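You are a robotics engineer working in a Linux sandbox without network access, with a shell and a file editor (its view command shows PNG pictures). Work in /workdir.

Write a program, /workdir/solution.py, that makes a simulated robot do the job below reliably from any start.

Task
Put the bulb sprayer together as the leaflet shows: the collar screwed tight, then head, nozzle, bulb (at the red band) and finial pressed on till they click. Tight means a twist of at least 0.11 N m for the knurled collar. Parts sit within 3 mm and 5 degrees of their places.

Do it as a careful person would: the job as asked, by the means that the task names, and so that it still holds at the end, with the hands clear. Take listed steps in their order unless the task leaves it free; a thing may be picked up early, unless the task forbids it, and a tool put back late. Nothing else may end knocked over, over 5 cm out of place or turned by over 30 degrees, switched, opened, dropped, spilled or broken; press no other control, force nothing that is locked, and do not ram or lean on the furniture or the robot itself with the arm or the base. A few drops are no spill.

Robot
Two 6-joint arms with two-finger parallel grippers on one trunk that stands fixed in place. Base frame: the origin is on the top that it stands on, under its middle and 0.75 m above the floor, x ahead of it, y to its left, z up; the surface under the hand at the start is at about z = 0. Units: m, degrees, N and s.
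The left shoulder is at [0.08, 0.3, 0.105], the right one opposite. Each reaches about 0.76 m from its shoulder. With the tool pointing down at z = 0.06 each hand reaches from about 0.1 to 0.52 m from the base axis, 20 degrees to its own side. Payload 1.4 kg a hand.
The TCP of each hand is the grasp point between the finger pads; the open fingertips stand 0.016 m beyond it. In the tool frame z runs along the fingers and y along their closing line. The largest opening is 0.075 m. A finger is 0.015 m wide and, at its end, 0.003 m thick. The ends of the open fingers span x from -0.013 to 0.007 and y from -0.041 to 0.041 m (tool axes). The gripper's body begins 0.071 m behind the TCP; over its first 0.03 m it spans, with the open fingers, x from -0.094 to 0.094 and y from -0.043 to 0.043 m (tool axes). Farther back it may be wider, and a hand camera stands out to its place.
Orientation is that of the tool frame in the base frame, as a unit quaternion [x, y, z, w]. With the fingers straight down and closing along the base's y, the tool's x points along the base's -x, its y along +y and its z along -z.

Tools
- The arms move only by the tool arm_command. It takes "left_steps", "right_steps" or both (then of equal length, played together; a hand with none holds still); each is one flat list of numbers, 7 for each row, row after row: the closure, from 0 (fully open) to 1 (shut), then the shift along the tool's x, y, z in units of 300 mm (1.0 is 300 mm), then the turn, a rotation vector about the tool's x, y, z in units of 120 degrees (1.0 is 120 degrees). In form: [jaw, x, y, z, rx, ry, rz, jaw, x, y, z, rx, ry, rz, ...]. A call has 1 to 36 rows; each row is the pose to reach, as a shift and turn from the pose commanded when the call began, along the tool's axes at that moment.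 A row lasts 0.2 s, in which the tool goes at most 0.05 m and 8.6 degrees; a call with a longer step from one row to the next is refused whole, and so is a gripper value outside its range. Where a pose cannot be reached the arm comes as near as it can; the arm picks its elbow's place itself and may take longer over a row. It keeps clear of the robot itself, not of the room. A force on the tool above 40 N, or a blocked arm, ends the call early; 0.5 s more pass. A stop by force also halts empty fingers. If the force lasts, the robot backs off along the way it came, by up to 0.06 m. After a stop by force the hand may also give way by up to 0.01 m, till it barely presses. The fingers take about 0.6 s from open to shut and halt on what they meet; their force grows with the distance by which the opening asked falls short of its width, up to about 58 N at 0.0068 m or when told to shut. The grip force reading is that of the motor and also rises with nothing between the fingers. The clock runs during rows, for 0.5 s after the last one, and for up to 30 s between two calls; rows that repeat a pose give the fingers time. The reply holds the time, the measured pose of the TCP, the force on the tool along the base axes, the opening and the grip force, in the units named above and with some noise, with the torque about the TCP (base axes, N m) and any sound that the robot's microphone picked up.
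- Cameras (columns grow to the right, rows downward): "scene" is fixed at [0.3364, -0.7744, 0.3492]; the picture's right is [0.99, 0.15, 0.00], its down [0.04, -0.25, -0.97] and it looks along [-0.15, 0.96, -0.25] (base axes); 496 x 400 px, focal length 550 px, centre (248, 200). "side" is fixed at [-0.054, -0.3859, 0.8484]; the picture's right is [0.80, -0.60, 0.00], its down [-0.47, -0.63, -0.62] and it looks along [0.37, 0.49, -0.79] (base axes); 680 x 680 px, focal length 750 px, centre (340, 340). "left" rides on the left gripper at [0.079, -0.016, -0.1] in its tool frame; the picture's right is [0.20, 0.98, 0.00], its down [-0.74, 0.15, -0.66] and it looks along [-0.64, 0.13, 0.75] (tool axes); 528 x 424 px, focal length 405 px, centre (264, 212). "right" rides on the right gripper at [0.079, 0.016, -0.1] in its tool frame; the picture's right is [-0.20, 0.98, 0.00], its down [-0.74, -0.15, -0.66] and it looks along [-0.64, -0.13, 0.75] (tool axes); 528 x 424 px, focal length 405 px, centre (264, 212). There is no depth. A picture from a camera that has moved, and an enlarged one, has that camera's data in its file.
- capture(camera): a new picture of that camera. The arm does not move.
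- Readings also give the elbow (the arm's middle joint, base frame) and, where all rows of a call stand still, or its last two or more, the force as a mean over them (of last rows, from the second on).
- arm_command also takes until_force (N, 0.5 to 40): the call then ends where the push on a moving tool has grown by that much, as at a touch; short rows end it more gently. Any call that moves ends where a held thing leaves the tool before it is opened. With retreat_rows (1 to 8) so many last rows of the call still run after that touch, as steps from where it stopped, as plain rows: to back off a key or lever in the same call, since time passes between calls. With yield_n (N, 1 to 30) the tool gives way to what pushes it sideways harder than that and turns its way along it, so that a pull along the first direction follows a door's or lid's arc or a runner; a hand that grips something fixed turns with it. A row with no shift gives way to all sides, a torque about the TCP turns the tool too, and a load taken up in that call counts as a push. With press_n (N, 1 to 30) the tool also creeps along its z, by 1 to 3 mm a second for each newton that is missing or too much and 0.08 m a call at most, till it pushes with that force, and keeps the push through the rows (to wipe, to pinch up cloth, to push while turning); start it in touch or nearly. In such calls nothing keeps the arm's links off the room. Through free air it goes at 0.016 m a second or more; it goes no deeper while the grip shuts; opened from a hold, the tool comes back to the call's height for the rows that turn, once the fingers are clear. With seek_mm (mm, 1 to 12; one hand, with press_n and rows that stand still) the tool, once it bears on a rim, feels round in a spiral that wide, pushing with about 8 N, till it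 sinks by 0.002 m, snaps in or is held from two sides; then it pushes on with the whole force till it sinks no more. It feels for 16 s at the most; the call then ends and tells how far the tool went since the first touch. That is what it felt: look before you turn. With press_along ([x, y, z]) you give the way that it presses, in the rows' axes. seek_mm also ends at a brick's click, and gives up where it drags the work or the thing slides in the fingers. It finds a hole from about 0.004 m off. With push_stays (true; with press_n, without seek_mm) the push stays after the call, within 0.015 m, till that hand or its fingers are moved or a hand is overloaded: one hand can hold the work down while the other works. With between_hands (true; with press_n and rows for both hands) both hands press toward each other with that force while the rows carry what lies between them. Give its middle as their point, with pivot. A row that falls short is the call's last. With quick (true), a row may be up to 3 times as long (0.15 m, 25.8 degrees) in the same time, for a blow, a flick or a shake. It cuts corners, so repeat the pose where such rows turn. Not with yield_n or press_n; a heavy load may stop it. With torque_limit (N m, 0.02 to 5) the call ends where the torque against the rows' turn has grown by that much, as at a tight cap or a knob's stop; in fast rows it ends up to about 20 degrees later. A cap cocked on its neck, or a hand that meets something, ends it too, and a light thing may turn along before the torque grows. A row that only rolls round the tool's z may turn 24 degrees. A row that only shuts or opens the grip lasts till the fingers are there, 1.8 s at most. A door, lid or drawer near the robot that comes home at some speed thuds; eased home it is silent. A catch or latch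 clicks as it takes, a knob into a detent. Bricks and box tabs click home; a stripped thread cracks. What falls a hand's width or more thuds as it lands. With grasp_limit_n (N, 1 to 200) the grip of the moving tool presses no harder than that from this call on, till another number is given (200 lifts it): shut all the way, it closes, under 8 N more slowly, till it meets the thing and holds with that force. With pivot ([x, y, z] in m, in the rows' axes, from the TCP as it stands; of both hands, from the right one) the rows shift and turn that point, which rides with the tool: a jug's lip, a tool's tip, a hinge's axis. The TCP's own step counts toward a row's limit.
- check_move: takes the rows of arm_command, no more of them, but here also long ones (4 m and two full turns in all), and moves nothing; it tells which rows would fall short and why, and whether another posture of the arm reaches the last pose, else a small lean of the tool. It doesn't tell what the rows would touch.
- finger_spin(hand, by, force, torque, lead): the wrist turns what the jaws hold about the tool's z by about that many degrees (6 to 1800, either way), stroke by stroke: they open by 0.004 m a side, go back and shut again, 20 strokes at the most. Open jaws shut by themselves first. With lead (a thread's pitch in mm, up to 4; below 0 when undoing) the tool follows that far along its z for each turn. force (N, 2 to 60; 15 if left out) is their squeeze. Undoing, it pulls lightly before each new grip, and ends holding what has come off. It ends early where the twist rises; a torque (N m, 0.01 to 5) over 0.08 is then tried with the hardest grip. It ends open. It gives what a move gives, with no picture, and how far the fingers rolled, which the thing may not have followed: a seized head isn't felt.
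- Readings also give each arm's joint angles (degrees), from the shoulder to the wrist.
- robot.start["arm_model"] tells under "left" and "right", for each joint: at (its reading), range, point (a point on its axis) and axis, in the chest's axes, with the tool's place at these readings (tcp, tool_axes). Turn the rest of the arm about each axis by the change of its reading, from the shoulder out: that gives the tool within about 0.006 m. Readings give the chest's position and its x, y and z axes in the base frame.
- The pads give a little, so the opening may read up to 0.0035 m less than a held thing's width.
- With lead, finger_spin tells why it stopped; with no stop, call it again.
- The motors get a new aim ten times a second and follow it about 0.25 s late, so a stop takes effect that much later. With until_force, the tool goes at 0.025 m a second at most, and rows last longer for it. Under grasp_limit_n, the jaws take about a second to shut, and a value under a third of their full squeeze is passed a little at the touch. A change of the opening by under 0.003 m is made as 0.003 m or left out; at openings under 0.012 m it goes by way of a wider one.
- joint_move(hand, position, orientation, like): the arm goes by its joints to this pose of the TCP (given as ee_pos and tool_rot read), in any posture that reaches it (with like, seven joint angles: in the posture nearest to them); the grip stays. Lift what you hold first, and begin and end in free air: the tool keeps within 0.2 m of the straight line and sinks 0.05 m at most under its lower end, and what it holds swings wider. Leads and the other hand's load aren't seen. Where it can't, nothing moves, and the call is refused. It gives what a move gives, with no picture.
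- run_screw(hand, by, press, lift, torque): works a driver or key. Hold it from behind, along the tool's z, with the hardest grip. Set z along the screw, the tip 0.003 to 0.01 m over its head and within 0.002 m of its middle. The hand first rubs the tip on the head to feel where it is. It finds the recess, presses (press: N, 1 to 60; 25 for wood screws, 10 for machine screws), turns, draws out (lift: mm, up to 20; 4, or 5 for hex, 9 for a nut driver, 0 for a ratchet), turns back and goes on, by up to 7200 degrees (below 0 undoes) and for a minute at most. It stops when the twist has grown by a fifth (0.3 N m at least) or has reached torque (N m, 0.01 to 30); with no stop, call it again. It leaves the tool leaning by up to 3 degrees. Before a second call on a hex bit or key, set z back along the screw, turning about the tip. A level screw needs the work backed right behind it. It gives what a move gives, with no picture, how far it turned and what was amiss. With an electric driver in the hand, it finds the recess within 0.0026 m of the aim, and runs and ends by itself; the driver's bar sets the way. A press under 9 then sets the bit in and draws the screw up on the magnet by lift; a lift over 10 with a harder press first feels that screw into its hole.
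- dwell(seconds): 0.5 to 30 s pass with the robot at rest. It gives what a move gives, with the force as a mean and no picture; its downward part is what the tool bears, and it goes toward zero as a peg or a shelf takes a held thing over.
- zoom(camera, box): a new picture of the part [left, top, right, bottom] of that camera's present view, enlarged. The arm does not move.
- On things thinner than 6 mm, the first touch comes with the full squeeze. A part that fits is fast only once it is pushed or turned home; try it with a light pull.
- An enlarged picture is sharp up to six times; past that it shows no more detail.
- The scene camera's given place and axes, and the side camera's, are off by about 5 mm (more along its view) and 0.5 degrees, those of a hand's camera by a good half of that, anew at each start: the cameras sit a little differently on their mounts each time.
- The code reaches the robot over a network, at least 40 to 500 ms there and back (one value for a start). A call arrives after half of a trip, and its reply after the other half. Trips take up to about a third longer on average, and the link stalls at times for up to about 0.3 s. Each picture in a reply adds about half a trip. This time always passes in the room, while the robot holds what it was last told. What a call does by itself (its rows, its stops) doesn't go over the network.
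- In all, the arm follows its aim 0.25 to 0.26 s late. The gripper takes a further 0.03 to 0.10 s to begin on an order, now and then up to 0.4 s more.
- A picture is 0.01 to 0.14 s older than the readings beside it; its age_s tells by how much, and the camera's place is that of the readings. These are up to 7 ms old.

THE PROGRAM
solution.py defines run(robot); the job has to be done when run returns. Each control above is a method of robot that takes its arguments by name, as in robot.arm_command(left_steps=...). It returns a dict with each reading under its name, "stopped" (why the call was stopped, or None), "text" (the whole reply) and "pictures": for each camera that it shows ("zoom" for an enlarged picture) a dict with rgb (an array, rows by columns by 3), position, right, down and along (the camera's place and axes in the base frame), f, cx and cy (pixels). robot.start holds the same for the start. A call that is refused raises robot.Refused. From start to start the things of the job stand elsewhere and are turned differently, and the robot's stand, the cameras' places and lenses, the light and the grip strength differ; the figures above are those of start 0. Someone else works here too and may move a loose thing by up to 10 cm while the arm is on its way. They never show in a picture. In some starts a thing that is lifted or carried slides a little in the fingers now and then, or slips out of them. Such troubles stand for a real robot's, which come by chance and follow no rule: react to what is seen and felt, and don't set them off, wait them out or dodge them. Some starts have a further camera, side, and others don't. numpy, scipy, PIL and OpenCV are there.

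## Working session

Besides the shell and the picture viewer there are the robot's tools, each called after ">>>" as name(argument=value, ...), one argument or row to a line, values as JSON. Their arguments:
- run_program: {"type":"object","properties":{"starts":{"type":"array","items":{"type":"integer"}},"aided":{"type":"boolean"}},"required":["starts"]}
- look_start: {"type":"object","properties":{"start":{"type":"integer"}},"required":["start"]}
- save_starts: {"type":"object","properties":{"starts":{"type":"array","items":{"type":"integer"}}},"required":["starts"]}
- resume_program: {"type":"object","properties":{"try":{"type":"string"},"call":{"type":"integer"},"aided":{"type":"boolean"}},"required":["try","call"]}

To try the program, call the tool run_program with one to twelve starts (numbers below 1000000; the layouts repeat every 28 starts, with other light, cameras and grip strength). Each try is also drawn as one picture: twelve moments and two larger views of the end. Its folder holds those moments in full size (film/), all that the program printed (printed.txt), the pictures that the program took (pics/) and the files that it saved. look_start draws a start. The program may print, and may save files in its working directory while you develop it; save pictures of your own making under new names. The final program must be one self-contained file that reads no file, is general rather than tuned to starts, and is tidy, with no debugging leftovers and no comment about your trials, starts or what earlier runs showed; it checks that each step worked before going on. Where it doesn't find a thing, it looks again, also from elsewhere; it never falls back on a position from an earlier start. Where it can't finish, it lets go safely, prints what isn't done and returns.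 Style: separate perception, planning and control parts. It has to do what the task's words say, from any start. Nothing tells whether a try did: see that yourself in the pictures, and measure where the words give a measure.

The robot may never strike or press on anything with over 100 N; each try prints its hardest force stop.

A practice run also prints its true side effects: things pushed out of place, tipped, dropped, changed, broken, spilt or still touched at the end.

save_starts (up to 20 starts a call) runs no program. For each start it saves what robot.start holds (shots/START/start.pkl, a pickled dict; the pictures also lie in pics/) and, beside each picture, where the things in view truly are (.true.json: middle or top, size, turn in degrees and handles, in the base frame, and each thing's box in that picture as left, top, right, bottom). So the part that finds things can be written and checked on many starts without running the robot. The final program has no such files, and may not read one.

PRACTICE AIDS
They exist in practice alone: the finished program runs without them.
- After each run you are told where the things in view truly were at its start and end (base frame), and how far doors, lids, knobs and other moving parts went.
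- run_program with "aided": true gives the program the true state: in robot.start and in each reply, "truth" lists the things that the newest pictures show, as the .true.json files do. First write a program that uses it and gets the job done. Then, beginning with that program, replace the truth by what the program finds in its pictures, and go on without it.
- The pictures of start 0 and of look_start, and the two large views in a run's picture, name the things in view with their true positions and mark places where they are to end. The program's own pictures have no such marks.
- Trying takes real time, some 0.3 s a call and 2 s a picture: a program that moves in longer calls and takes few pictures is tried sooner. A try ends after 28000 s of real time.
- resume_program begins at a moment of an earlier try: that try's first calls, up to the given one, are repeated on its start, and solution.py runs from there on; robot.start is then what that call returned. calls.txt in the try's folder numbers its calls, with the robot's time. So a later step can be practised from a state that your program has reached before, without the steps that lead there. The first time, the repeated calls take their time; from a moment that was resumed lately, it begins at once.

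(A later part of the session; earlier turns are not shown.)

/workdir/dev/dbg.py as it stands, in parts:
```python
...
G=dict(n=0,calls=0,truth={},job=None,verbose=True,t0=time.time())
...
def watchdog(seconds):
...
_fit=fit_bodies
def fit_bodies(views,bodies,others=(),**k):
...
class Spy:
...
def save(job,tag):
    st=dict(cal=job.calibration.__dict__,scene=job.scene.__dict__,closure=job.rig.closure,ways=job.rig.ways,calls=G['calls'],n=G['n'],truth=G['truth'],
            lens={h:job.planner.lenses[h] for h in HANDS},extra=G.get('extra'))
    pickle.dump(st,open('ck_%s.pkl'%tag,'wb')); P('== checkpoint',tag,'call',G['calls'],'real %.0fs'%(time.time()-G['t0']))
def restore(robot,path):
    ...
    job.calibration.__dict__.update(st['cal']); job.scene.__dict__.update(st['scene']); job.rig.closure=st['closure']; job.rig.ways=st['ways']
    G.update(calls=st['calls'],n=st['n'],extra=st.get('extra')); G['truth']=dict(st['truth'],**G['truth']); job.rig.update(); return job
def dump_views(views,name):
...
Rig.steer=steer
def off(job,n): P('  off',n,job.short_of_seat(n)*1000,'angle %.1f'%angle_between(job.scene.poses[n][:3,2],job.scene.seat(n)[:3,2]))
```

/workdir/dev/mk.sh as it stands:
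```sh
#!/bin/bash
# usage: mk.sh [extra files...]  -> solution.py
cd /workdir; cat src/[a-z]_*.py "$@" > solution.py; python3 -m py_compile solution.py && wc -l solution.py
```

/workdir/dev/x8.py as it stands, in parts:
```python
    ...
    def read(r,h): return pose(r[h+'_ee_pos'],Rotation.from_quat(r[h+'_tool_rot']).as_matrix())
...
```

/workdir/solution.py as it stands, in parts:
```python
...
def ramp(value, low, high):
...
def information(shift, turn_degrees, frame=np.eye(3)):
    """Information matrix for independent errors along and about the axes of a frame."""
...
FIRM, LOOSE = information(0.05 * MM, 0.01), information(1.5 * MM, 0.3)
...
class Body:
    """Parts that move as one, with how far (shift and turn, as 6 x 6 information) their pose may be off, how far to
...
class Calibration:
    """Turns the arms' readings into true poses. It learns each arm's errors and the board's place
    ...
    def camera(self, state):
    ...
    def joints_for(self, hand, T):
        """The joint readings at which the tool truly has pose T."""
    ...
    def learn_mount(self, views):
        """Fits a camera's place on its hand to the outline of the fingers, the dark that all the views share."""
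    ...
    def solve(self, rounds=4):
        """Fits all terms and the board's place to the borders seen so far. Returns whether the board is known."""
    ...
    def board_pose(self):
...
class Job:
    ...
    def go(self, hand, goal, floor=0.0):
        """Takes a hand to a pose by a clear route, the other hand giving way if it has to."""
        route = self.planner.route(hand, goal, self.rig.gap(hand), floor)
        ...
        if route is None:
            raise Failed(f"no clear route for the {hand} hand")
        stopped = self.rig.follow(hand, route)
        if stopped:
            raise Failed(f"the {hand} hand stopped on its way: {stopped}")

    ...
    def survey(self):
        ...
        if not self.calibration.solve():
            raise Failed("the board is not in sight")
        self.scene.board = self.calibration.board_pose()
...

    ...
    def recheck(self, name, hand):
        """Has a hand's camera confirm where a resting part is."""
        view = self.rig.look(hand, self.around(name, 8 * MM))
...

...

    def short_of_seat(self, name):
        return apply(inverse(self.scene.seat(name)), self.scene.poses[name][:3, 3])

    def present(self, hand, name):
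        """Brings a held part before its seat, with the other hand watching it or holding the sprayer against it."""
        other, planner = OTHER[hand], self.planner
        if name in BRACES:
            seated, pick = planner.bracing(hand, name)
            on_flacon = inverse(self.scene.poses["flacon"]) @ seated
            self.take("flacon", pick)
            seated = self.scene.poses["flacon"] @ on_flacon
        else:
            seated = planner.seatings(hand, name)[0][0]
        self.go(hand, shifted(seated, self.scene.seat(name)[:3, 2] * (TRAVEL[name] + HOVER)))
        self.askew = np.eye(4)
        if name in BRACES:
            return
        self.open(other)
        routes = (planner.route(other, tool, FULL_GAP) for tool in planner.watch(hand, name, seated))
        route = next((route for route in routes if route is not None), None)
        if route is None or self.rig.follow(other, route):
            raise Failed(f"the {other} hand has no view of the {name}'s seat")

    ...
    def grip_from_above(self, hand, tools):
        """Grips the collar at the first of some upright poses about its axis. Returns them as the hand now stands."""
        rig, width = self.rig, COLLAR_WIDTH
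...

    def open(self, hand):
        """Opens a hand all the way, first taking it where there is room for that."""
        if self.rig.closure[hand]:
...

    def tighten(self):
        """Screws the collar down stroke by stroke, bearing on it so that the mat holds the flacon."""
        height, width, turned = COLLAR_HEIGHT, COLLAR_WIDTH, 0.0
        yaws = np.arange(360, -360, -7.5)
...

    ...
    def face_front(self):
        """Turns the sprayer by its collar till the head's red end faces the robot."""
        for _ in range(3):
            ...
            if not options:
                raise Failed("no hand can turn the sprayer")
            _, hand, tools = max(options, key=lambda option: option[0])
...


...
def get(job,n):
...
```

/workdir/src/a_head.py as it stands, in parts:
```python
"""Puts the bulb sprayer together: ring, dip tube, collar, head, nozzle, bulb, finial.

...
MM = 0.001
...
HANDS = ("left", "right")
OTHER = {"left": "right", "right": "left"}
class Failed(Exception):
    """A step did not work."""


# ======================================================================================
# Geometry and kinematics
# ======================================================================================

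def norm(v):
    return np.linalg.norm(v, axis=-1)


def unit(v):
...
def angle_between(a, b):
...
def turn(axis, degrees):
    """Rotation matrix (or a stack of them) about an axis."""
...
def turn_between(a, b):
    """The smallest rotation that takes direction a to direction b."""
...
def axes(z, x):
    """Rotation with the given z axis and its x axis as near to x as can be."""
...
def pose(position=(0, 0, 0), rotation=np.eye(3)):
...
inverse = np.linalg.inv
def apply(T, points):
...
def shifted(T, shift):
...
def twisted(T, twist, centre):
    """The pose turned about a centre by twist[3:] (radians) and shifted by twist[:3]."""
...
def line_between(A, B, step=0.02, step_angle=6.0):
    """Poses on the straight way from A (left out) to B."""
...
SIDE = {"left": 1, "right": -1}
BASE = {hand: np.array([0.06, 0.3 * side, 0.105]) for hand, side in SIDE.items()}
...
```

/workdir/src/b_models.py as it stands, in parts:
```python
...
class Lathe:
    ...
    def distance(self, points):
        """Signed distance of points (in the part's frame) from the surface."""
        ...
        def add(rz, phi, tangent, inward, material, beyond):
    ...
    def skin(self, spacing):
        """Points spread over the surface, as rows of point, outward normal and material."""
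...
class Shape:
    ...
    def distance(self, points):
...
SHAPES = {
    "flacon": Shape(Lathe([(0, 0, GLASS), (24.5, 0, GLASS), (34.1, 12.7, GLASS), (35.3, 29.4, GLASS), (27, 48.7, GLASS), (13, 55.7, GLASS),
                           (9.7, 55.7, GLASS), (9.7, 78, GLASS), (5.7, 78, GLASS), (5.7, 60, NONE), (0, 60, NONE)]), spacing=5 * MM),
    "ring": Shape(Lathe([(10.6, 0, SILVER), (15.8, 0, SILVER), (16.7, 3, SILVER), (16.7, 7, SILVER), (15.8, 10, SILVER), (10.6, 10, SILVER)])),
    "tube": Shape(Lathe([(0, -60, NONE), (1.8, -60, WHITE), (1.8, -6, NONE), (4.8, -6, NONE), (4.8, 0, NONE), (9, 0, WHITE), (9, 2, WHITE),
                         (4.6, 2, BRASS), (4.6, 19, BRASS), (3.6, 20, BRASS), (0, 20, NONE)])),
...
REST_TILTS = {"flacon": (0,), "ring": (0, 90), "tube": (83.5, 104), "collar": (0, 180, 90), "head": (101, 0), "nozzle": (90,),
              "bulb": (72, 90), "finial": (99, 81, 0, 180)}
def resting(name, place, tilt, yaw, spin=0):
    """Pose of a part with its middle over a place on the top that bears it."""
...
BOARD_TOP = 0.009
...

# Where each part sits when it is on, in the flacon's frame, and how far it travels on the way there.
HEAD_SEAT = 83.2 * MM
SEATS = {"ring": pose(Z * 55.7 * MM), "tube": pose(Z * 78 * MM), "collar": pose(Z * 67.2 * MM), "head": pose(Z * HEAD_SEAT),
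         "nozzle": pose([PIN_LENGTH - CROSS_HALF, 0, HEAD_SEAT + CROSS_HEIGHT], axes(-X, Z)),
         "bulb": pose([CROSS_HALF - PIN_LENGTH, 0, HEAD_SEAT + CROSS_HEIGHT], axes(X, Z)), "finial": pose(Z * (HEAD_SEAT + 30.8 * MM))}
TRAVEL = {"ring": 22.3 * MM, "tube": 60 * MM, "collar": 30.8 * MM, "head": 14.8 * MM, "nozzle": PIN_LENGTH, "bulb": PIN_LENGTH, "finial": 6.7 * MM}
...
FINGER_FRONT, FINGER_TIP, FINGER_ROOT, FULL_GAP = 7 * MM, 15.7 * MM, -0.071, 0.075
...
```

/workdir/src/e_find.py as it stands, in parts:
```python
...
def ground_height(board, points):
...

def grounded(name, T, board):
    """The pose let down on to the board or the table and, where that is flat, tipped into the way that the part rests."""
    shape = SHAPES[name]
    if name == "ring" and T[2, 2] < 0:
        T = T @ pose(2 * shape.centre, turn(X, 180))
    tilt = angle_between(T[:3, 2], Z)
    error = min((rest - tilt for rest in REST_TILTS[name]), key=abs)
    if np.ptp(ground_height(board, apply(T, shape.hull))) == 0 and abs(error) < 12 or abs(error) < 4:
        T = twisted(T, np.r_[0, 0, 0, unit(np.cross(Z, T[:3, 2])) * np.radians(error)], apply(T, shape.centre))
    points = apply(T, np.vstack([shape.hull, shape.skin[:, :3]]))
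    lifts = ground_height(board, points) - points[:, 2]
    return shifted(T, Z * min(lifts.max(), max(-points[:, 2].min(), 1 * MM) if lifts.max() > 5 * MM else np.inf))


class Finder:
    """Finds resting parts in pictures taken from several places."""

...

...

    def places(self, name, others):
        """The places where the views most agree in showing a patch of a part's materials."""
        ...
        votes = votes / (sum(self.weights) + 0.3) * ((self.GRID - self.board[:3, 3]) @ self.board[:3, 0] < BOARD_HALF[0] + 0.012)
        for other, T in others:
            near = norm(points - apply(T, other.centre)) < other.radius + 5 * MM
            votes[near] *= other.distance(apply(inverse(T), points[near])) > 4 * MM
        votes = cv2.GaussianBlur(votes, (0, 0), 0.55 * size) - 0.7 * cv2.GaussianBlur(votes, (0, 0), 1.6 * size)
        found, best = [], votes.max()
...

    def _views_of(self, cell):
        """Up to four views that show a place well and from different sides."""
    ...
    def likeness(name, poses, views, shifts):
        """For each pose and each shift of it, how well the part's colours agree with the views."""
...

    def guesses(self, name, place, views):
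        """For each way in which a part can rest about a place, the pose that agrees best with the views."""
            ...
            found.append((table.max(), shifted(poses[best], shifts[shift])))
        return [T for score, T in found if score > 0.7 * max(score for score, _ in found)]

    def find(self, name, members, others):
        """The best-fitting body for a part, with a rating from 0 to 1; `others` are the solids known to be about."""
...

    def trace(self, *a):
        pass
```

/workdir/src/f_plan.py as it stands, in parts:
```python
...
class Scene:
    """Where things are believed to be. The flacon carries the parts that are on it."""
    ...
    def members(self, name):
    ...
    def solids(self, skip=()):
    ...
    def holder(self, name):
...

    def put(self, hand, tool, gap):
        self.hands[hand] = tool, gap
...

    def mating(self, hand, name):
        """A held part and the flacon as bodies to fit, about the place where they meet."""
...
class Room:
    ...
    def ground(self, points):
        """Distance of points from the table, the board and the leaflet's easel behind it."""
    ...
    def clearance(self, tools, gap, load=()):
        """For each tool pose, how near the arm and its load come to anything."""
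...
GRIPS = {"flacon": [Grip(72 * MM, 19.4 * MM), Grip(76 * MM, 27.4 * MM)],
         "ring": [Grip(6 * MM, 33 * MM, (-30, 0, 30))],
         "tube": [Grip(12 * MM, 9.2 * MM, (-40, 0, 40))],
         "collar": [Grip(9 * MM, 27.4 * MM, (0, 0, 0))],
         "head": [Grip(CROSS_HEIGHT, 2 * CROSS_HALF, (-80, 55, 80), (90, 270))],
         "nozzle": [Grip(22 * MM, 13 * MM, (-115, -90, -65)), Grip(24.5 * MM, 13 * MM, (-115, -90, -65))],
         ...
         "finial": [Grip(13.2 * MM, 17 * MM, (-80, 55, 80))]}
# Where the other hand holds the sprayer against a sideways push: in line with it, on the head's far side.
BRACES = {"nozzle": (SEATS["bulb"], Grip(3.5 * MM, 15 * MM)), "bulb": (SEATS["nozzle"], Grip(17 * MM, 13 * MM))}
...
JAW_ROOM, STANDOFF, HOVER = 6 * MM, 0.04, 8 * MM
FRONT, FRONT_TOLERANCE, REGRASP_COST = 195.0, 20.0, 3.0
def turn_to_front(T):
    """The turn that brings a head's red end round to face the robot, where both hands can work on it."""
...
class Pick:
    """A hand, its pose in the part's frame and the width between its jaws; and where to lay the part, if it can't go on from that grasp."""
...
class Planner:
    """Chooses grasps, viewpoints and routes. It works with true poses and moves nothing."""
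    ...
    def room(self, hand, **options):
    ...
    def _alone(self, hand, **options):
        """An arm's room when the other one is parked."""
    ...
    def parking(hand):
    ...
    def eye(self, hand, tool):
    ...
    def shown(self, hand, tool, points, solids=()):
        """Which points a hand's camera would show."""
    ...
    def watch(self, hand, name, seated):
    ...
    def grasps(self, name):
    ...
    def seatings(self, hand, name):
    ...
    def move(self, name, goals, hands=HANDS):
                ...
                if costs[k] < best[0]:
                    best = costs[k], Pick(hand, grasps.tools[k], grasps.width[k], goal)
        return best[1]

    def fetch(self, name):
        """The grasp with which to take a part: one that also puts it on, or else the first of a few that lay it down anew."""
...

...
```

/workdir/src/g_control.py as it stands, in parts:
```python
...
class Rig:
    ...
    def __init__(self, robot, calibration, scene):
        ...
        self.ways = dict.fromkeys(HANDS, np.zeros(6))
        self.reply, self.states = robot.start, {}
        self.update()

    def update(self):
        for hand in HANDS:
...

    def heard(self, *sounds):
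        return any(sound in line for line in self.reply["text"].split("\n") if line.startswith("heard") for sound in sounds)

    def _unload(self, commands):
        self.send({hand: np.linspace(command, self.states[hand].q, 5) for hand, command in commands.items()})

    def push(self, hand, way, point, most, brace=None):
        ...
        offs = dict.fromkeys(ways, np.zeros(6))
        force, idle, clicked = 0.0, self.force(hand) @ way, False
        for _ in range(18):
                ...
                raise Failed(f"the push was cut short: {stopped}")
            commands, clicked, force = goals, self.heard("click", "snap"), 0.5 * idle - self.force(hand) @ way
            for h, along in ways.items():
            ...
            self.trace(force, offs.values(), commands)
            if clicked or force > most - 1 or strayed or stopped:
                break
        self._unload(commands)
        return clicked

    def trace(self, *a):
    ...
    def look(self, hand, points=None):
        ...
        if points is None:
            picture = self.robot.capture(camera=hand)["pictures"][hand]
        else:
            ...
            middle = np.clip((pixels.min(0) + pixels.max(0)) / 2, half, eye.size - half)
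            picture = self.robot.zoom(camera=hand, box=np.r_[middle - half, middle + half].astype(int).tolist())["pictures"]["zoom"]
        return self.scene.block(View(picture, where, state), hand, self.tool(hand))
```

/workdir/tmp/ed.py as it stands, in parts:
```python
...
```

View /workdir/tmp/a.png

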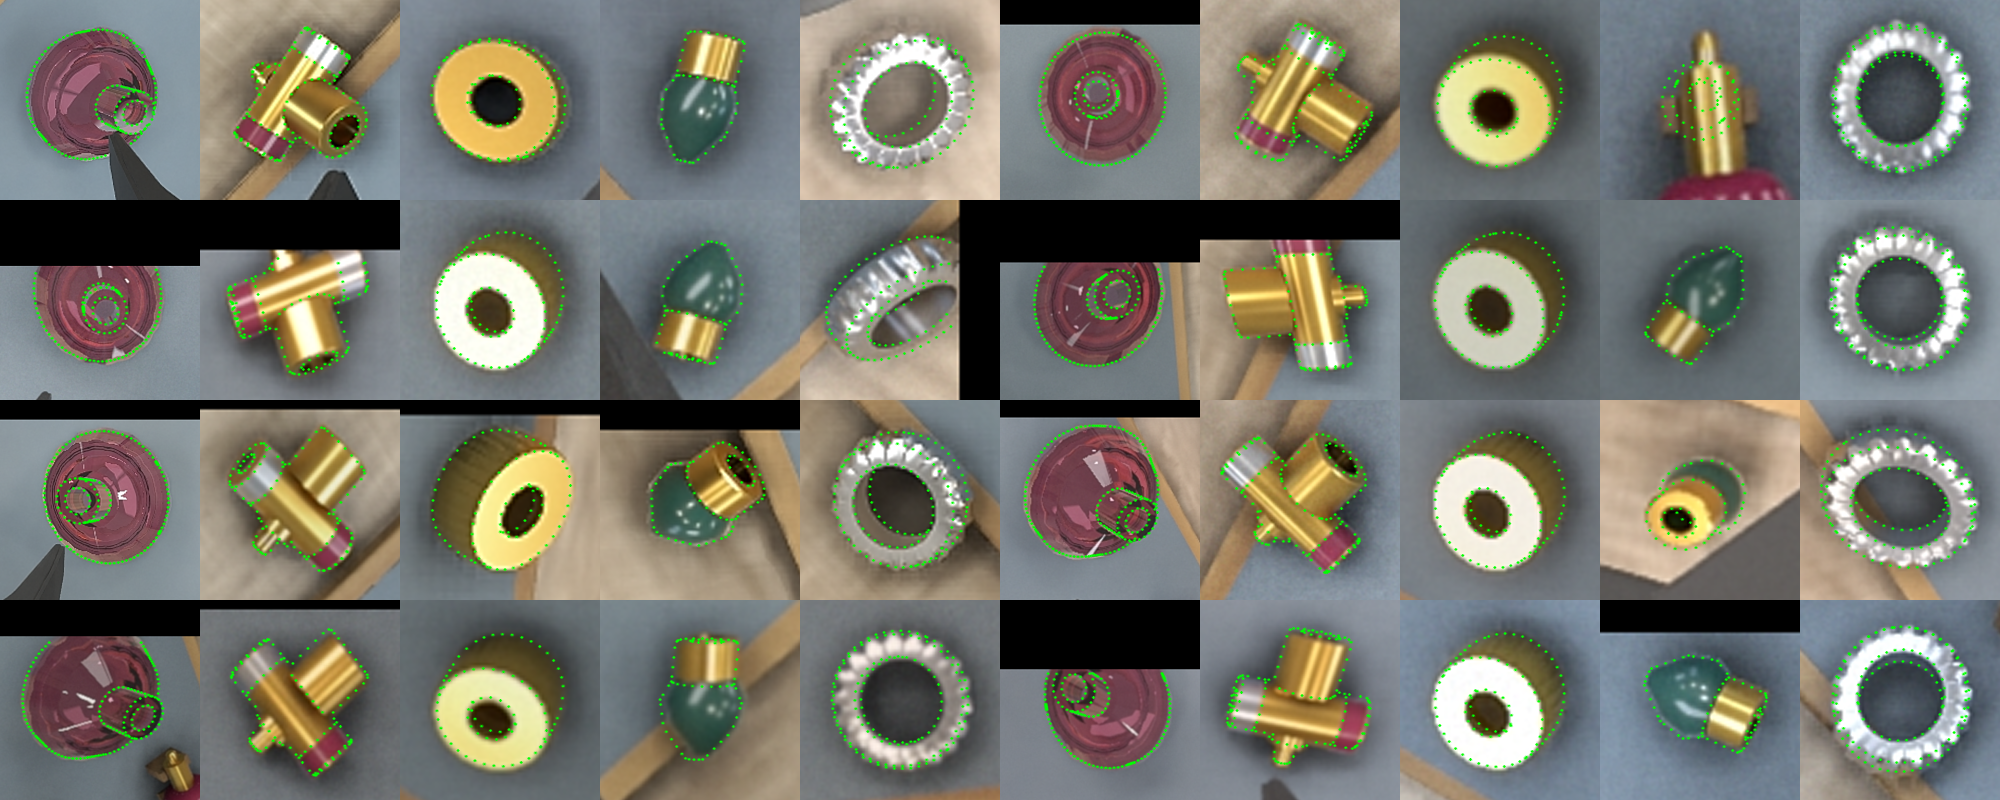

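```bash
cd /workdir; python3 - <<'E'
exec(open('/workdir/tmp/ed.py').read())
f='src/e_find.py'
between(f,'def grounded(','class Finder','''def grounded(name, T, board):
    """The pose set down on the board or the table and, where that is flat, tipped into the way that the part rests."""
    shape = SHAPES[name]
    if name == "ring" and T[2, 2] < 0:
        T = T @ pose(2 * shape.centre, turn(X, 180))
    tilt, levels = angle_between(T[:3, 2], Z), np.unique(ground_height(board, apply(T, shape.hull)))
    error = min((rest - tilt for rest in REST_TILTS[name]), key=abs)
    if abs(error) < (12 if len(levels) == 1 else 7):
        T = twisted(T, np.r_[0, 0, 0, unit(np.cross(Z, T[:3, 2])) * np.radians(error)], apply(T, shape.centre))
    return shifted(T, Z * min(levels - apply(T, shape.hull)[:, 2].min(), key=abs))


''')
between(f,'''        for other, T in others:''','''        votes = cv2.Gauss''','''        taken = np.zeros(votes.shape, np.uint8)
        for other, T in others:
            cells = np.clip(np.rint((apply(T, other.skin[:, :3]) - self.GRID[0, 0])[:, :2] / self.STEP).astype(int), 0, np.array(votes.shape) - 1)
            taken[cells[:, 0], cells[:, 1]] = 1
        votes *= 1 - cv2.dilate(taken, np.ones((5, 5), np.uint8))
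''')
between(f,'    def find(self','    def trace(self','''    def _fit(self, name, members, T, views, others):
        body = Body(members, T, information([5 * MM, 5 * MM, 2.5 * MM], [0.5, 0.5, 6] if name == "flacon" else 6), 4 * MM)
        fit_bodies([copy.copy(view) for view in views], [body], others, 70)
        rating = np.sqrt(body.support * self.likeness(name, body.pose[None], views, np.zeros((1, 3)))[0, 0]) * (1 - 0.3 / len(views) ** 2)
        self.trace(name, body, rating, views)
        inside = any(other.distance(apply(inverse(place) @ body.pose, SHAPES[name].skin[:, :3])).min() < -4 * MM for other, place in others)
        return 0.0 if inside else rating, body.pose

    def find(self, name, members, others, hints=()):
        """How sure (0 to 1) the best-fitting pose of a part is, and that pose. `others` are the solids known
        to be about, and `hints` are poses off the ground that it may have."""
        found = [(0.0, None)]
        for T in hints:
            views = self._views_of(np.unravel_index(np.argmin(norm(self.GRID - T[:3, 3] * [1, 1, 0])), self.GRID.shape[:2]))
            found += [self._fit(name, members, T, views, others)] if views else []
        for cell in self.places(name, others):
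            views = self._views_of(cell)
            if views and max(rating for rating, _ in found) < 0.66:
                fits = [self._fit(name, members, T, views, others) for T in self.guesses(name, members, self.ground[cell], views)]
                found += [(rating, grounded(name, T, self.board)) for rating, T in fits]
        return max(found, key=lambda option: option[0])

''')
sub(f,'def guesses(self, name, place, views):','def guesses(self, name, members, place, views):')
sub(f,'''        return [T for score, T in found if score > 0.7 * max(score for score, _ in found)]
''','''        found = [T for score, T in found if score > 0.7 * max(score for score, _ in found)]
        if any(member is SHAPES["head"] for member, _ in members[1:]):
            turned = pose(found[0][:3, 3], turn(Z, np.arange(0, 360, 10)))
            return [turned[self.likeness("head", turned @ SEATS["head"], views, shifts).max(1).argmax()]]
        return found
''')
sub('src/a_head.py','''    """A step did not work."""
''','''    """A step did not work."""


class Lost(Failed):
    """A thing is not where it was believed to be."""

    def __init__(self, name):
        super().__init__(f"the {name} is not where it was")
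        self.name = name
''')
sub('src/b_models.py','''# Where each part sits when''','''# Where the parts in the stand and the cradles lie, from the same point.
STOWED = {"tube": pose(np.array([45, 220, 63]) * MM), "nozzle": pose(np.array([-45, -228, 14]) * MM, axes(Y, Z)),
          "bulb": pose(np.array([65, -142.5, 20]) * MM, axes(-Y, Z))}

# Where each part sits when''')
sub('src/f_plan.py','''    def fetch(self, name):''','''    def laying(self, hand):
        """A pose on the mat in which a hand can lay down what it holds."""
        name, in_hand = self.scene.held[hand]
        tilt, spins = REST_TILTS[name][0], (0, 180) if name == "head" else range(0, 360, 20)
        spots = self.free_spots(name, np.array([0.24, 0.1 * SIDE[hand]]), 2, 0.03)
        ways = [(tilt, yaw, spin) for yaw in (range(0, 360, 20) if tilt else [0]) for spin in spins]
        ways += [(other, yaw, spin) for other in REST_TILTS[name][1:2] for yaw in range(0, 360, 40) for spin in spins]
        poses = np.array([resting(name, spot, *way) for spot in spots for way in ways])
        tools = poses @ inverse(in_hand)
        costs = self.costs(self._alone(hand, floor=-2 * MM), tools, self.scene.hands[hand][1], Z * STANDOFF, tools[:, 2, 2] < -0.1)
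        if np.isinf(costs.min()):
            raise Failed(f"no place to lay the {name} down")
        return poses[np.argmin(costs + 4 * np.abs(tools[:, 2, 1]) + tools[:, 2, 2] + np.array([way[0] != tilt for way in ways] * len(spots)))]

    def fetch(self, name):''')
g='src/g_control.py'
sub(g,'''        self.reply, self.states = robot.start, {}
''','''        self.reply, self.states, self.clicks = robot.start, {}, 0
''')
sub(g,'''        self.update()
        return self.reply
''','''        self._listen(self.reply)
        self.update()
        return self.reply

    def _listen(self, reply):
        self.clicks += any("click" in line or "snap" in line for line in reply["text"].split("\\n") if line.startswith("heard"))
        return reply
''')
between(g,'    def heard(self','    def _unload','')
sub(g,'force, idle, clicked = 0.0, self.force(hand) @ way, False','force, idle, clicks = 0.0, self.force(hand) @ way, self.clicks')
sub(g,'commands, clicked, force = goals, self.heard("click", "snap"), 0.5','commands, force = goals, 0.5')
sub(g,'if clicked or force','if self.clicks > clicks or force')
sub(g,'''        self._unload(commands)
        return clicked
''','''        self._unload(commands)
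''')
sub(g,'self.robot.capture(camera=hand)["pictures"]','self._listen(self.robot.capture(camera=hand))["pictures"]')
sub(g,'''            picture = self.robot.zoom(camera=hand, box=np.r_[middle - half, middle + half].astype(int).tolist())["pictures"]["zoom"]''','''            box = np.r_[middle - half, middle + half].astype(int).tolist()
            picture = self._listen(self.robot.zoom(camera=hand, box=box))["pictures"]["zoom"]''')
E
cat > src/h_job.py <<'E'


# ======================================================================================
# The job
# ======================================================================================

STATION = np.array([0.24, 0.02])
COLLAR_HEIGHT, COLLAR_WIDTH = SEATS["collar"][2, 3] + 17 * MM, GRIPS["collar"][0].width
CORNERS = np.array(list(itertools.product((-1, 1), repeat=3)))
TABLE = np.stack(np.meshgrid(np.arange(0.02, 0.44, 0.03), np.arange(-0.33, 0.4, 0.03), [0.015]), -1).reshape(-1, 3)
TABLE = TABLE[cdist(TABLE[:, :2], [[0, 0], BASE["left"][:2], BASE["right"][:2]]).min(1) > 0.08]
# How near to its seat a part has to be held before it may be let go to drop there; the others are pressed till they click.
DROPS = {"ring": 5 * MM, "tube": 3 * MM, "collar": 7 * MM}
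SURE, ATTEMPTS = 0.56, 6


class Job:
    def __init__(self, robot):
        self.calibration, self.scene = Calibration(), Scene()
        self.rig = Rig(robot, self.calibration, self.scene)
        self.planner = Planner(self.scene, self.calibration, robot.start["pictures"])
        self.doubted, self.widths = set(), {}
        self.station, self.askew, self.turned = None, np.eye(4), 0.0

    # ---- moving about

    def go(self, hand, goal, floor=0.0):
        """Takes a hand to a pose by a clear route, the other hand giving way if it has to."""
        route = self.planner.route(hand, goal, self.rig.gap(hand), floor)
        if route is None and self.scene.holder("flacon") != OTHER[hand] and self.park(OTHER[hand]):
            route = self.planner.route(hand, goal, self.rig.gap(hand), floor)
        if route is None:
            raise Failed(f"no clear route for the {hand} hand")
        self.travel(hand, route)

    def travel(self, hand, route):
        stopped = self.rig.follow(hand, route)
        if stopped:
            raise Failed(f"the {hand} hand stopped on its way: {stopped}")

    def park(self, hand):
        """Takes a hand up and out of the way. Returns whether it moved."""
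        goal = self.planner.parking(hand)
        route = self.planner.route(hand, goal, self.rig.gap(hand)) if norm((goal - self.rig.tool(hand))[:3, 3]) > 0.03 else None
        if route is not None:
            self.travel(hand, route)
        return route is not None

    def open(self, hand):
        """Opens a hand all the way, first taking it where there is room for that."""
        if self.rig.closure[hand]:
            if self.planner.room(hand).clearance(self.rig.tool(hand), FULL_GAP)[0] < 3 * MM:
                self.park(hand)
            self.rig.jaws(hand, FULL_GAP)

    # ---- looking

    def scan(self, hand, points, wanted, count):
        """Pictures of the wanted points from a few places, well above whatever may stand about."""
        for each in (hand, OTHER[hand]):
            self.park(each)
        self.open(hand)
        views = []
        for tool in self.planner.survey(hand, points, wanted, count, 0.11):
            route = self.planner.route(hand, tool, FULL_GAP, 0.1)
            if route is not None:
                self.travel(hand, route)
                views.append(self.rig.look(hand))
        return views

    def survey(self):
        """Looks the whole table over, learns the arms' errors and finds the board and the parts."""
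        scene, views = self.scene, []
        for hand in HANDS:
            wanted = ramp(TABLE[:, 1] * SIDE[hand], -0.16, -0.06) * (0.3 + ramp(TABLE[:, 0], 0.08, 0.14))
            own = self.scan(hand, TABLE, wanted, 8)
            for view in own:
                self.calibration.add(view)
            self.calibration.learn_mount(own)
            views += own
        if not self.calibration.solve():
            raise Failed("the board is not in sight")
        scene.board = self.calibration.board_pose()
        scene.poses.update({name: scene.board @ T for name, T in STOWED.items()})
        self.rig.update()
        for view in views:
            view.pose = self.calibration.camera(view.state)
            view.grippers[0] = self.calibration.tool(view.state), view.state.gap
        self.note("views", views)
        for name in ("flacon", "head", "collar", "finial", "ring"):
            self.locate(name, views)

    def locate(self, name, views=()):
        """Finds a resting part. Till it is sure, it looks closer at the likeliest place, round the last known one, or everywhere."""
        scene, views = self.scene, list(views)
        last = scene.poses.get(name)
        hints = [last] * (last is not None and name != "flacon") + ([scene.seat(name)] if name in SEATS and last is not None else [])
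        visited = []
        for _ in range(7):
            finder = Finder(views, scene.board)
            rating, T = finder.find(name, scene.members(name), scene.solids([name]), hints) if views else (0.0, None)
            self.note("locate", name, rating, T, views)
            fresh = T is not None and not any(norm(T[:2, 3] - place) < 0.02 for place in visited)
            if rating > (SURE if fresh else SURE - 0.1):
                scene.poses[name] = T
                self.doubted.discard(name)
                return
            if fresh and rating > 0.35:
                visited.append(T[:2, 3])
                points, count = apply(T, SHAPES[name].centre) + CORNERS * [0.025, 0.025, 0.005], 3
            elif last is not None and not views:
                points, count = TABLE[np.argsort(norm(TABLE[:, :2] - last[:2, 3]))[:50]], 4
            else:
                points, count = TABLE, 5
            free = [hand for hand in HANDS if hand not in scene.held]
            for hand in free if len(points) == len(TABLE) else [max(free, key=lambda h: SIDE[h] * points[:, 1].mean())]:
                views += self.scan(hand, points, (0.01 + ramp(points[:, 1] * SIDE[hand], -0.16, -0.06)) / (0.3 + finder.shown(points)), count)
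        raise Failed(f"the {name} can't be found")

    def around(self, name, room):
        T = self.scene.poses[name]
        hull = np.vstack([apply(T @ place, shape.hull[::4]) for shape, place in self.scene.members(name)])
        return (hull[:, None] + CORNERS * room).reshape(-1, 3)

    def recheck(self, name, hand):
        """Has a hand's camera confirm where a resting part is."""
        view = self.rig.look(hand, self.around(name, 8 * MM))
        view.slack = FIRM
        T = self.scene.poses[name]
        upright = abs(T[2, 2]) > 0.995
        body = Body(self.scene.members(name), T, information([4 * MM, 4 * MM, 0.6 * MM], [0.3, 0.3, 3] if upright else [2, 2, 10]), 7 * MM)
        fit_bodies([view], [body], self.scene.solids([name]))
        if body.support < 0.3 or body.colour < 0.35:
            raise Lost(name)
        self.scene.poses[name] = body.pose

    def measure(self, hand, name):
        """Looks with both cameras at a held part and at what it goes on. The part may have slid in the jaws."""
        scene, tool = self.scene, self.rig.tool(hand)
        part, base = scene.mating(hand, name)
        points = np.vstack([base.centre + CORNERS * 17 * MM, apply(part.pose, Z * 10 * MM) + CORNERS * 15 * MM])
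        own, other = (self.rig.look(h, points) for h in (hand, OTHER[hand]))
        own.slack, read, fits = FIRM, other.pose, []
        for swing in (None, 0, -14, 14):
            part, base = scene.mating(hand, name)
            if swing is not None:
                part.pose = twisted(part.pose, np.r_[0, 0, 0, tool[:3, 1] * np.radians(swing)], tool[:3, 3])
                part.information, part.reach, base.reach = part.information / 4, 9 * MM, 9 * MM
            other.pose = self.askew @ read
            fit_bodies([own, other], [part, base], scene.solids([name, "flacon"]))
            fits.append((part, base, other.pose))
            if min(part.support, base.support) > 0.48:
                break
        part, base, other.pose = max(fits, key=lambda fit: fit[0].support + fit[1].support + 0.05 * (fit is fits[0]))
        for thing, body in (("flacon", base), (name, part)):
            if body.support < 0.28 or body.colour < 0.3:
                raise Lost(thing)
        self.askew = other.pose @ inverse(read)
        scene.held[hand] = name, inverse(tool) @ part.pose
        scene.poses.update({name: part.pose, "flacon": base.pose})
        if scene.holder("flacon"):
            scene.held[OTHER[hand]] = "flacon", inverse(self.rig.tool(OTHER[hand])) @ base.pose

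    # ---- taking and laying down

    def take(self, name, pick):
        hand, scene, rig = pick.hand, self.scene, self.rig
        self.park(OTHER[hand])
        self.open(hand)
        way = Z if pick.from_above else -(scene.poses[name] @ pick.grasp)[:3, 2]
        self.go(hand, shifted(scene.poses[name] @ pick.grasp, way * STANDOFF))
        self.recheck(name, hand)
        tool = scene.poses[name] @ pick.grasp
        rig.closure[hand] = 1 - (pick.width + 2 * JAW_ROOM) / FULL_GAP
        rig.straight(hand, shifted(tool, way * 0.025))
        rig.straight(hand, shifted(tool, way * 5 * MM), until_force=9)
        for higher in (0, 1.3 * MM, 2.6 * MM):
            rig.steer(hand, shifted(tool, way * higher), tool[:3, 3], way, 1.1 * MM, 0.9 * MM, 5)
            rig.jaws(hand, 0)
            spare = rig.gap(hand) - pick.width
            if abs(spare) < 4.5 * MM:
                break
            rig.jaws(hand, max(pick.width, rig.gap(hand)) + 2 * JAW_ROOM)
            if spare < 0 or higher > 2 * MM or name not in STOWED:
                raise Lost(name)
        in_hand = inverse(rig.tool(hand)) @ scene.poses[name]
        across = inverse(pick.grasp)[1, :3]
        in_hand = twisted(in_hand, np.r_[0, 0, 0, np.cross(in_hand[:3, :3] @ across, Y)], apply(in_hand, pick.grasp[:3, 3]))
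        scene.held[hand] = name, shifted(in_hand, -Y * apply(in_hand, pick.grasp[:3, 3])[1])
        self.widths[hand] = rig.gap(hand)
        rig.update()

    def release(self, hand):
        self.rig.jaws(hand, self.rig.gap(hand) + 2 * JAW_ROOM)
        if self.scene.held.pop(hand, [None])[0] == "flacon":
            self.scene.stand_flacon()

    def lay(self, hand, goal):
        name, in_hand = self.scene.held[hand]
        tool = goal @ inverse(in_hand)
        self.go(hand, shifted(tool, Z * 6 * MM))
        self.rig.straight(hand, shifted(tool, -Z * 1.5 * MM), until_force=8)
        self.release(hand)
        self.scene.poses[name] = shifted(goal, (self.scene.poses[name] - goal)[:3, 3] * [1, 1, 0])

    def fetch(self, name):
        """Takes a part so that it can be put on, laying it down anew on the way if need be. Returns the hand."""
        for _ in range(4):
            pick, axis = self.planner.fetch(name), self.scene.poses[name][:3, 2]
            self.take(name, pick)
            if name == "tube" and axis[2] > 0.9:
                self.travel(pick.hand, line_between(self.rig.tool(pick.hand), shifted(self.rig.tool(pick.hand), axis * (TRAVEL[name] + HOVER))))
            if pick.lay is None:
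                return pick.hand
            self.lay(pick.hand, pick.lay)
        raise Failed(f"the {name} does not come to lie as needed")

    def place_flacon(self):
        """Stands the flacon where both hands can work on it."""
        scene, planner = self.scene, self.planner
        F = scene.poses["flacon"]
        if self.station is not None and norm(F[:2, 3] - self.station) < 0.04:
            return
        for hand, (name, _) in list(scene.held.items()):
            self.lay(hand, planner.laying(hand))
        spots = planner.free_spots("flacon", STATION, 2, 0.02)
        if norm(spots[0][:2] - F[:2, 3]) > 0.03:
            pick = planner.move("flacon", [(3 * k, pose(spot, F[:3, :3])) for k, spot in enumerate(spots)])
            self.take("flacon", pick)
            self.lay(pick.hand, pick.lay)
        self.station = scene.poses["flacon"][:2, 3].copy()

    # ---- putting parts on

    def present(self, hand, name):
        """Brings a held part before its seat, with the other hand watching it or holding the sprayer against it."""
        other, planner = OTHER[hand], self.planner
        if name in BRACES:
            seated, pick = planner.bracing(hand, name)
            on_flacon = inverse(self.scene.poses["flacon"]) @ seated
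            self.take("flacon", pick)
            seated = self.scene.poses["flacon"] @ on_flacon
        else:
            seated = planner.seatings(hand, name)[0][0]
        self.go(hand, shifted(seated, self.scene.seat(name)[:3, 2] * (TRAVEL[name] + HOVER)))
        self.askew = np.eye(4)
        if name in BRACES:
            return
        self.open(other)
        routes = (planner.route(other, tool, FULL_GAP) for tool in planner.watch(hand, name, seated))
        route = next((route for route in routes if route is not None), None)
        if route is None:
            raise Failed(f"the {other} hand has no view of the {name}'s seat")
        self.travel(other, route)

    def line_up(self, hand, name, short):
        """Steers a held part, by what both cameras see, till it is in line with its seat and `short` of it."""
        scene = self.scene
        for _ in range(4):
            seat = scene.seat(name)
            self.rig.steer(hand, scene.aimed(hand, name, short), apply(seat, Z * short), seat[:3, 2], 0.5 * MM, 2.5 * MM)
            self.measure(hand, name)
            if norm(scene.short_of_seat(name)[:2]) < 0.7 * MM and angle_between(scene.poses[name][:3, 2], scene.seat(name)[:3, 2]) < 2:
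                return

    def slide(self, hand, name, way):
        """Moves a held part toward its seat (or, below 0, away from it), till it has gone that far or meets something."""
        self.rig.straight(hand, shifted(self.rig.tool(hand), -self.scene.seat(name)[:3, 2] * way), step=5 * MM, until_force=8)

    def press_home(self, hand, name, force, clicks):
        """Presses a part on. Returns whether it clicked or, failing that, holds against a light pull."""
        scene, rig = self.scene, self.rig
        if rig.clicks == clicks:
            rig.push(hand, -scene.seat(name)[:3, 2], scene.poses[name][:3, 3], force, scene.holder("flacon"))
        if rig.clicks > clicks:
            return True
        before = rig.tool(hand)
        self.slide(hand, name, -6 * MM)
        self.measure(hand, name)
        fast = scene.short_of_seat(name)[2] < 2 * MM
        if fast:
            rig.straight(hand, before, until_force=8)
        return fast

    def put_on(self, hand, name):
        """Guides a part that is before its seat on to it, and lets go."""
        scene, clicks, short = self.scene, self.rig.clicks, TRAVEL[name] + 2.5 * MM
        self.measure(hand, name)
        for force in (30, 33, 36):
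            self.line_up(hand, name, short)
            self.note("lined", name)
            self.slide(hand, name, scene.short_of_seat(name)[2] + 0.5 * MM)
            self.measure(hand, name)
            self.note("entered", name)
            off = scene.short_of_seat(name)
            if name in DROPS:
                done = off[2] < DROPS[name] and norm(off[:2]) < 2.5 * MM
            else:
                done = (off[2] < TRAVEL[name] - 2.5 * MM or norm(off[:2]) < 1.2 * MM) and self.press_home(hand, name, force, clicks)
            if done:
                self.release(hand)
                if scene.holder("flacon"):
                    self.release(OTHER[hand])
                scene.mount(name)
                return
            short = min(scene.short_of_seat(name)[2] + 3 * MM, TRAVEL[name] + 2.5 * MM)
        raise Failed(f"the {name} does not go on")

    def fit(self, name):
        self.place_flacon()
        if name in BRACES and not self.scene.holder(name):
            self.face_front()
        hand = self.scene.holder(name) or self.fetch(name)
        self.present(hand, name)
        self.put_on(hand, name)

    # ---- turning

    def grip_collar(self, hand, tools):
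        """Grips the collar at the first of some upright poses about its axis. Returns them as the hand now stands."""
        rig, opening = self.rig, COLLAR_WIDTH + 2 * JAW_ROOM
        self.park(OTHER[hand])
        if norm((tools[0] - rig.tool(hand))[:3, 3]) > 0.012 or abs(rig.gap(hand) - opening) > 5 * MM or "head" in self.scene.fitted:
            self.open(hand)
            self.go(hand, shifted(tools[0], Z * 0.03))
            before = self.scene.poses["flacon"].copy()
            self.recheck("flacon", hand)
            tools = shifted(tools, (self.scene.poses["flacon"] - before)[:3, 3] * [1, 1, 0])
            rig.closure[hand] = 1 - opening / FULL_GAP
            rig.straight(hand, shifted(tools[0], Z * 4 * MM), until_force=9)
        else:
            q, goal = rig.states[hand].q, self.calibration.joints_for(hand, tools[0])
            rig.send({hand: np.linspace(q, goal, 3 + int(abs(goal[5] - q[5]) / 8))})
        rig.steer(hand, tools[0], tools[0, :3, 3], Z, 1 * MM, 2.5 * MM, 3)
        rig.jaws(hand, 0)
        if abs(rig.gap(hand) - COLLAR_WIDTH) > 4.5 * MM:
            self.release(hand)
            raise Lost("flacon")
        return shifted(tools, (rig.tool(hand) - tools[0])[:3, 3] * [0.5, 0.5, 1])

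    def tighten(self, name):
        """Screws the collar down stroke by stroke, bearing on it so that the mat holds the flacon.
        It is tight when, near the thread's end, the torque stops the hand twice."""
        rig, planner, stops = self.rig, self.planner, 0
        yaws = np.arange(360, -360, -7.5)
        hand = max(HANDS, key=lambda h: len(planner.stroke(h, COLLAR_HEIGHT, COLLAR_WIDTH, yaws))
                   - 50 * norm((rig.tool(h) - self.scene.poses["flacon"])[:3, 3]))
        for _ in range(9):
            tools = self.grip_collar(hand, planner.stroke(hand, COLLAR_HEIGHT, COLLAR_WIDTH, yaws)[:34])
            roll = rig.states[hand].q[5]
            try:
                stopped = rig.screw(hand, tools[:8] if stops else tools, 24, 0.2)
            finally:
                self.turned += abs(rig.states[hand].q[5] - roll)
                self.release(hand)
            stops += stopped and self.turned > 500
            self.note("turned", self.turned, stops)
            if stops >= 2 or stops and self.turned > 1000:
                return
        raise Failed(f"the {name} does not come tight")

    def face_front(self):
        """Turns the sprayer by its collar till the head's red end faces the robot."""
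        for _ in range(4):
            F = self.scene.poses["flacon"]
            wanted, yaw = turn_to_front(F), FRONT - turn_to_front(F)
            if abs(wanted) < FRONT_TOLERANCE:
                return
            options = []
            for hand, across in itertools.product(HANDS, (0, 180)):
                tools = self.planner.stroke(hand, COLLAR_HEIGHT, COLLAR_WIDTH, yaw + across + np.linspace(0, wanted, 2 + int(abs(wanted) / 8)))
                if len(tools) > 1 and abs(tools[0, :3, 0] @ F[:3, 0]) > 0.9999:
                    options.append((len(tools), hand, tools))
            if not options:
                raise Failed("no hand can turn the sprayer")
            _, hand, tools = max(options, key=lambda option: option[0])
            tools = self.grip_collar(hand, tools)
            self.scene.held[hand] = "flacon", inverse(self.rig.tool(hand)) @ pose(self.scene.poses["flacon"][:3, 3], F[:3, :3])
            self.widths[hand] = self.rig.gap(hand)
            self.travel(hand, tools)
            self.release(hand)

    # ---- mishaps

    def regroup(self, keep):
        """Brings the hands and what is known back into order after a mishap. A part that is held well may be kept."""
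        scene, rig = self.scene, self.rig
        for hand in sorted(scene.held, key=lambda h: scene.held[h][0] == "flacon"):
            name = scene.held[hand][0]
            rig.stay(hand, 2)
            if abs(rig.gap(hand) - self.widths[hand]) > 2.5 * MM:
                self.doubted.add(name)
            if rig.gap(hand) < 2 * MM or name == "flacon" and scene.poses[name][2, 3] < BOARD_TOP + 5 * MM:
                self.release(hand)
            elif name != "flacon" and norm(scene.short_of_seat(name)[:2]) < 6 * MM and scene.short_of_seat(name)[2] < TRAVEL[name] + 4 * MM:
                self.slide(hand, name, scene.short_of_seat(name)[2] - TRAVEL[name] - HOVER)
        for hand, (name, _) in list(scene.held.items()):
            if not keep or name in self.doubted or name == "flacon":
                self.lay(hand, self.planner.laying(hand))
        for name in sorted(self.doubted & set(scene.poses), key=lambda name: name != "flacon"):
            self.locate(name)

    def persist(self, step, *arguments):
        """Does a step, and tries it anew after each mishap."""
        for attempt in range(ATTEMPTS):
            try:
                if attempt:
                    self.regroup(keep=attempt % 2)
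                return step(*arguments)
            except Failed as failure:
                print(f"Mishap: {failure}.")
                self.note("mishap", failure)
                if isinstance(failure, Lost):
                    self.doubted.add(failure.name)
        raise Failed("it failed too often")

    def withdraw(self):
        """Lays down what is still held and takes both hands clear."""
        self.doubted.clear()
        for step in [functools.partial(self.regroup, False)] * 2 + [functools.partial(self.park, hand) for hand in HANDS * 2]:
            try:
                step()
            except Failed as failure:
                print(f"Mishap while withdrawing: {failure}.")

    def note(self, *a):
        pass


STEPS = [("finding the parts", Job.survey), ("the ring", Job.fit, "ring"), ("the dip tube", Job.fit, "tube"), ("the collar", Job.fit, "collar"),
         ("tightening the collar", Job.tighten, "collar"), ("the head", Job.fit, "head"), ("the nozzle", Job.fit, "nozzle"),
         ("the bulb", Job.fit, "bulb"), ("the finial", Job.fit, "finial")]


def run(robot):
    job = Job(robot)
    for done, (_, step, *arguments) in enumerate(STEPS):
        try:
            job.persist(step, job, *arguments)
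        except Failed:
            print("Not done: " + ", ".join(title for title, *_ in STEPS[done:]) + ".")
            break
    else:
        print("The sprayer is together.")
    job.withdraw()
E
python3 - <<'E'
exec(open('/workdir/tmp/ed.py').read())
sub('src/f_plan.py','''    def put(self, hand, tool, gap):''','''    def short_of_seat(self, name):
        return apply(inverse(self.seat(name)), self.poses[name][:3, 3])

    def aimed(self, hand, name, short):
        """The tool pose that has a held part in line with its seat and `short` of it."""
        T, seat = self.poses[name], self.seat(name)
        return pose(apply(seat, Z * short), turn_between(T[:3, 2], seat[:3, 2]) @ T[:3, :3]) @ inverse(self.held[hand][1])

    def stand_flacon(self, front=None):
        F = self.poses["flacon"]
        self.poses["flacon"] = pose([*F[:2, 3], BOARD_TOP], axes(Z, F[:3, 0] if front is None else front))

    def mount(self, name):
        """Counts a part to the sprayer. The head gives it its front."""
        T = self.poses.pop(name)
        self.fitted.append(name)
        self.stand_flacon(T[:3, 0] if name == "head" else None)

    def put(self, hand, tool, gap):''')
sub('src/f_plan.py','''                    best = costs[k], Pick(hand, grasps.tools[k], grasps.width[k], goal)
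''','''                    best = costs[k], Pick(hand, grasps.tools[k], grasps.width[k], goal)
        if best[1] is None:
            raise Failed(f"no way to move the {name}")
''')
sub('src/e_find.py','''    def places(self''','''    def shown(self, points):
        """How well the views together show some points."""
        cells = np.clip(np.rint((points - self.GRID[0, 0])[:, :2] / self.STEP).astype(int), 0, np.array(self.GRID.shape[:2]) - 1)
        return sum((weight[cells[:, 0], cells[:, 1]] for weight in self.weights), np.zeros(len(points)))

    def places(self''')
sub('dev/dbg.py',"job.short_of_seat(n)*1000","job.scene.short_of_seat(n)*1000")
sub('dev/dbg.py',"extra=G.get('extra'))\n    pickle","extra=G.get('extra'),job={k:v for k,v in job.__dict__.items() if k in('doubted','widths','station','turned')})\n    pickle")
sub('dev/dbg.py',"job.rig.update(); return job","job.__dict__.update(st.get('job',{})); job.rig.update(); return job")
E
cat > dev/x9.py <<'E'
import traceback
def _trace(self,force,offs,commands):
    P('    push %.1f'%force,*['%s %s F%s'%(o[:3]*1000,np.degrees(o[3:]),self.force(h)) for o,(h,c) in zip(offs,commands.items())])
Rig.trace=_trace
Finder.trace=lambda s,n,b,r,v: P('    cand %s %d,%d t%d r%.2f s%.2f c%.2f v%d'%(n,*(b.centre[:2]*1000),angle_between(b.pose[:3,2],Z),r,b.support,b.colour,len(v)))
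_find=Finder.find
def find(*a):
    G['verbose']=False
    try: return _find(*a)
    finally: G['verbose']=True
Finder.find=find
def _note(job,what,*a):
    if what=='views': dump_views(a[0],'survey.pkl'); P('board',job.calibration.board*[1000,1000,1],job.calibration.misfit,len(job.calibration.sights)); save(job,'survey')
    elif what=='locate':
        P('  locate',a[0],'%.2f'%a[1],None if a[2] is None else a[2][:3,3]*1000,len(a[3]))
        if a[3] and len(a[3])!=16: dump_views(a[3][-10:],'views_%s_%d.pkl'%(a[0],G['calls']))
    elif what in('lined','entered'): P(' ',what,end=''); off(job,a[0])
    elif what=='mishap':
        P('MISHAP #%d'%G['calls'],a[0],'|',' < '.join('%s:%d'%(f.name,f.lineno) for f in traceback.extract_tb(a[0].__traceback__)[::-1][:4])); save(job,'mishap%d'%G['calls'])
    else: P(' ',what,*a)
Job.note=_note
def P(*a,**k):
    with open('log.txt','a') as f: print(*a,file=f,**k)
_take=Job.take
def take(job,n,p):
    P('take',n,p.hand,'lean %.0f'%np.degrees(np.arctan2(np.hypot(*p.grasp[:2,2])*np.sign(p.grasp[2,0]),-p.grasp[2,2])),'LAY' if p.lay is not None else '','#%d'%G['calls']); _take(job,n,p)
Job.take=take
_persist=Job.persist
def persist(job,step,*a):
    _persist(job,step,*a); save(job,step.__name__+''.join(a[1:])); P('   cpu %.0f'%time.process_time())
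Job.persist=persist
_run=run
E
cat > dev/full.py <<'E'
def run(robot):
    watchdog(2400)
    try: _run(Spy(robot))
    except Exception: P(traceback.format_exc()); raise
E
timeout 400 python3 tmp/det.py '013_start3|024_start2/' finial; dev/mk.sh dev/dbg.py dev/x9.py dev/full.py; python3 -m pyflakes solution.py 2>/dev/null | head
```

```text
runs/013_start3/survey.pkl 0.3s
   flacon r0.69 [ 9. -7.  0.] tilt 0/0 0.6s 1
   head r0.78 [ 3. -5.  0.] tilt 100/101 1.2s 4
   collar r0.80 [ 12. -10.   0.] tilt 0/0 0.4s 3
   finial r0.40 [15. -5.  0.] tilt 99/99 0.4s (132,282 t95 r0.36 s0.55 c0.51 v1) (132,282 t83 r0.38 s0.64 c0.47 v1) (136,274 t177 r0.31 s0.52 c0.39 v1) (134,280 t107 r0.40 s0.67 c0.46 v1) (340,234 t103 r0.13 s0.14 c0.16 v4) (334,244 t174 r0.19 s0.20 c0.11 v4)
   ring r0.73 [ 5. -6.  0.] tilt 0/0 0.4s 2
runs/024_start2/survey.pkl 0.3s
   flacon r0.72 [-3. -8.  0.] tilt 0/0 0.4s 1
   head r0.83 [-6. -4.  0.] tilt 100/101 1.2s 4
   collar r0.79 [ 0. -8.  0.] tilt 0/0 0.4s 3
   finial r0.58 [ 2. -3.  0.] tilt 180/180 0.9s (130,240 t173 r0.58 s0.67 c0.52 v3) (354,222 t102 r0.14 s0.19 c0.01 v4) (356,226 t81 r0.12 s0.15 c0.00 v4) (340,220 t179 r0.09 s0.09 c0.02 v4) (108,156 t98 r0.05 s0.04 c0.09 v4) (108,156 t80 r0.06 s0.05 c0.08 v4) (122,158 t179 r0.06 s0.05 c0.09 v4)
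   ring r0.69 [ 2. -3.  0.] tilt 0/0 0.8s 5
2303 solution.py
```

```bash
cd /workdir; python3 - <<'E'
exec(open('/workdir/tmp/ed.py').read())
sub('src/h_job.py','''        self.place_flacon()
        if name in BRACES and not''','''        if name in DROPS and not self.scene.holder(name) and norm(self.scene.short_of_seat(name)) < DROPS[name]:
            return self.scene.mount(name)
        self.place_flacon()
        if name in BRACES and not''')
E
dev/mk.sh dev/dbg.py dev/x9.py dev/full.py; (for i in $(seq 1 40); do sleep 30; uptime | sed 's/.*load/load/'; done > tmp/load.txt 2>&1 &)
```

```text
2305 solution.py
```

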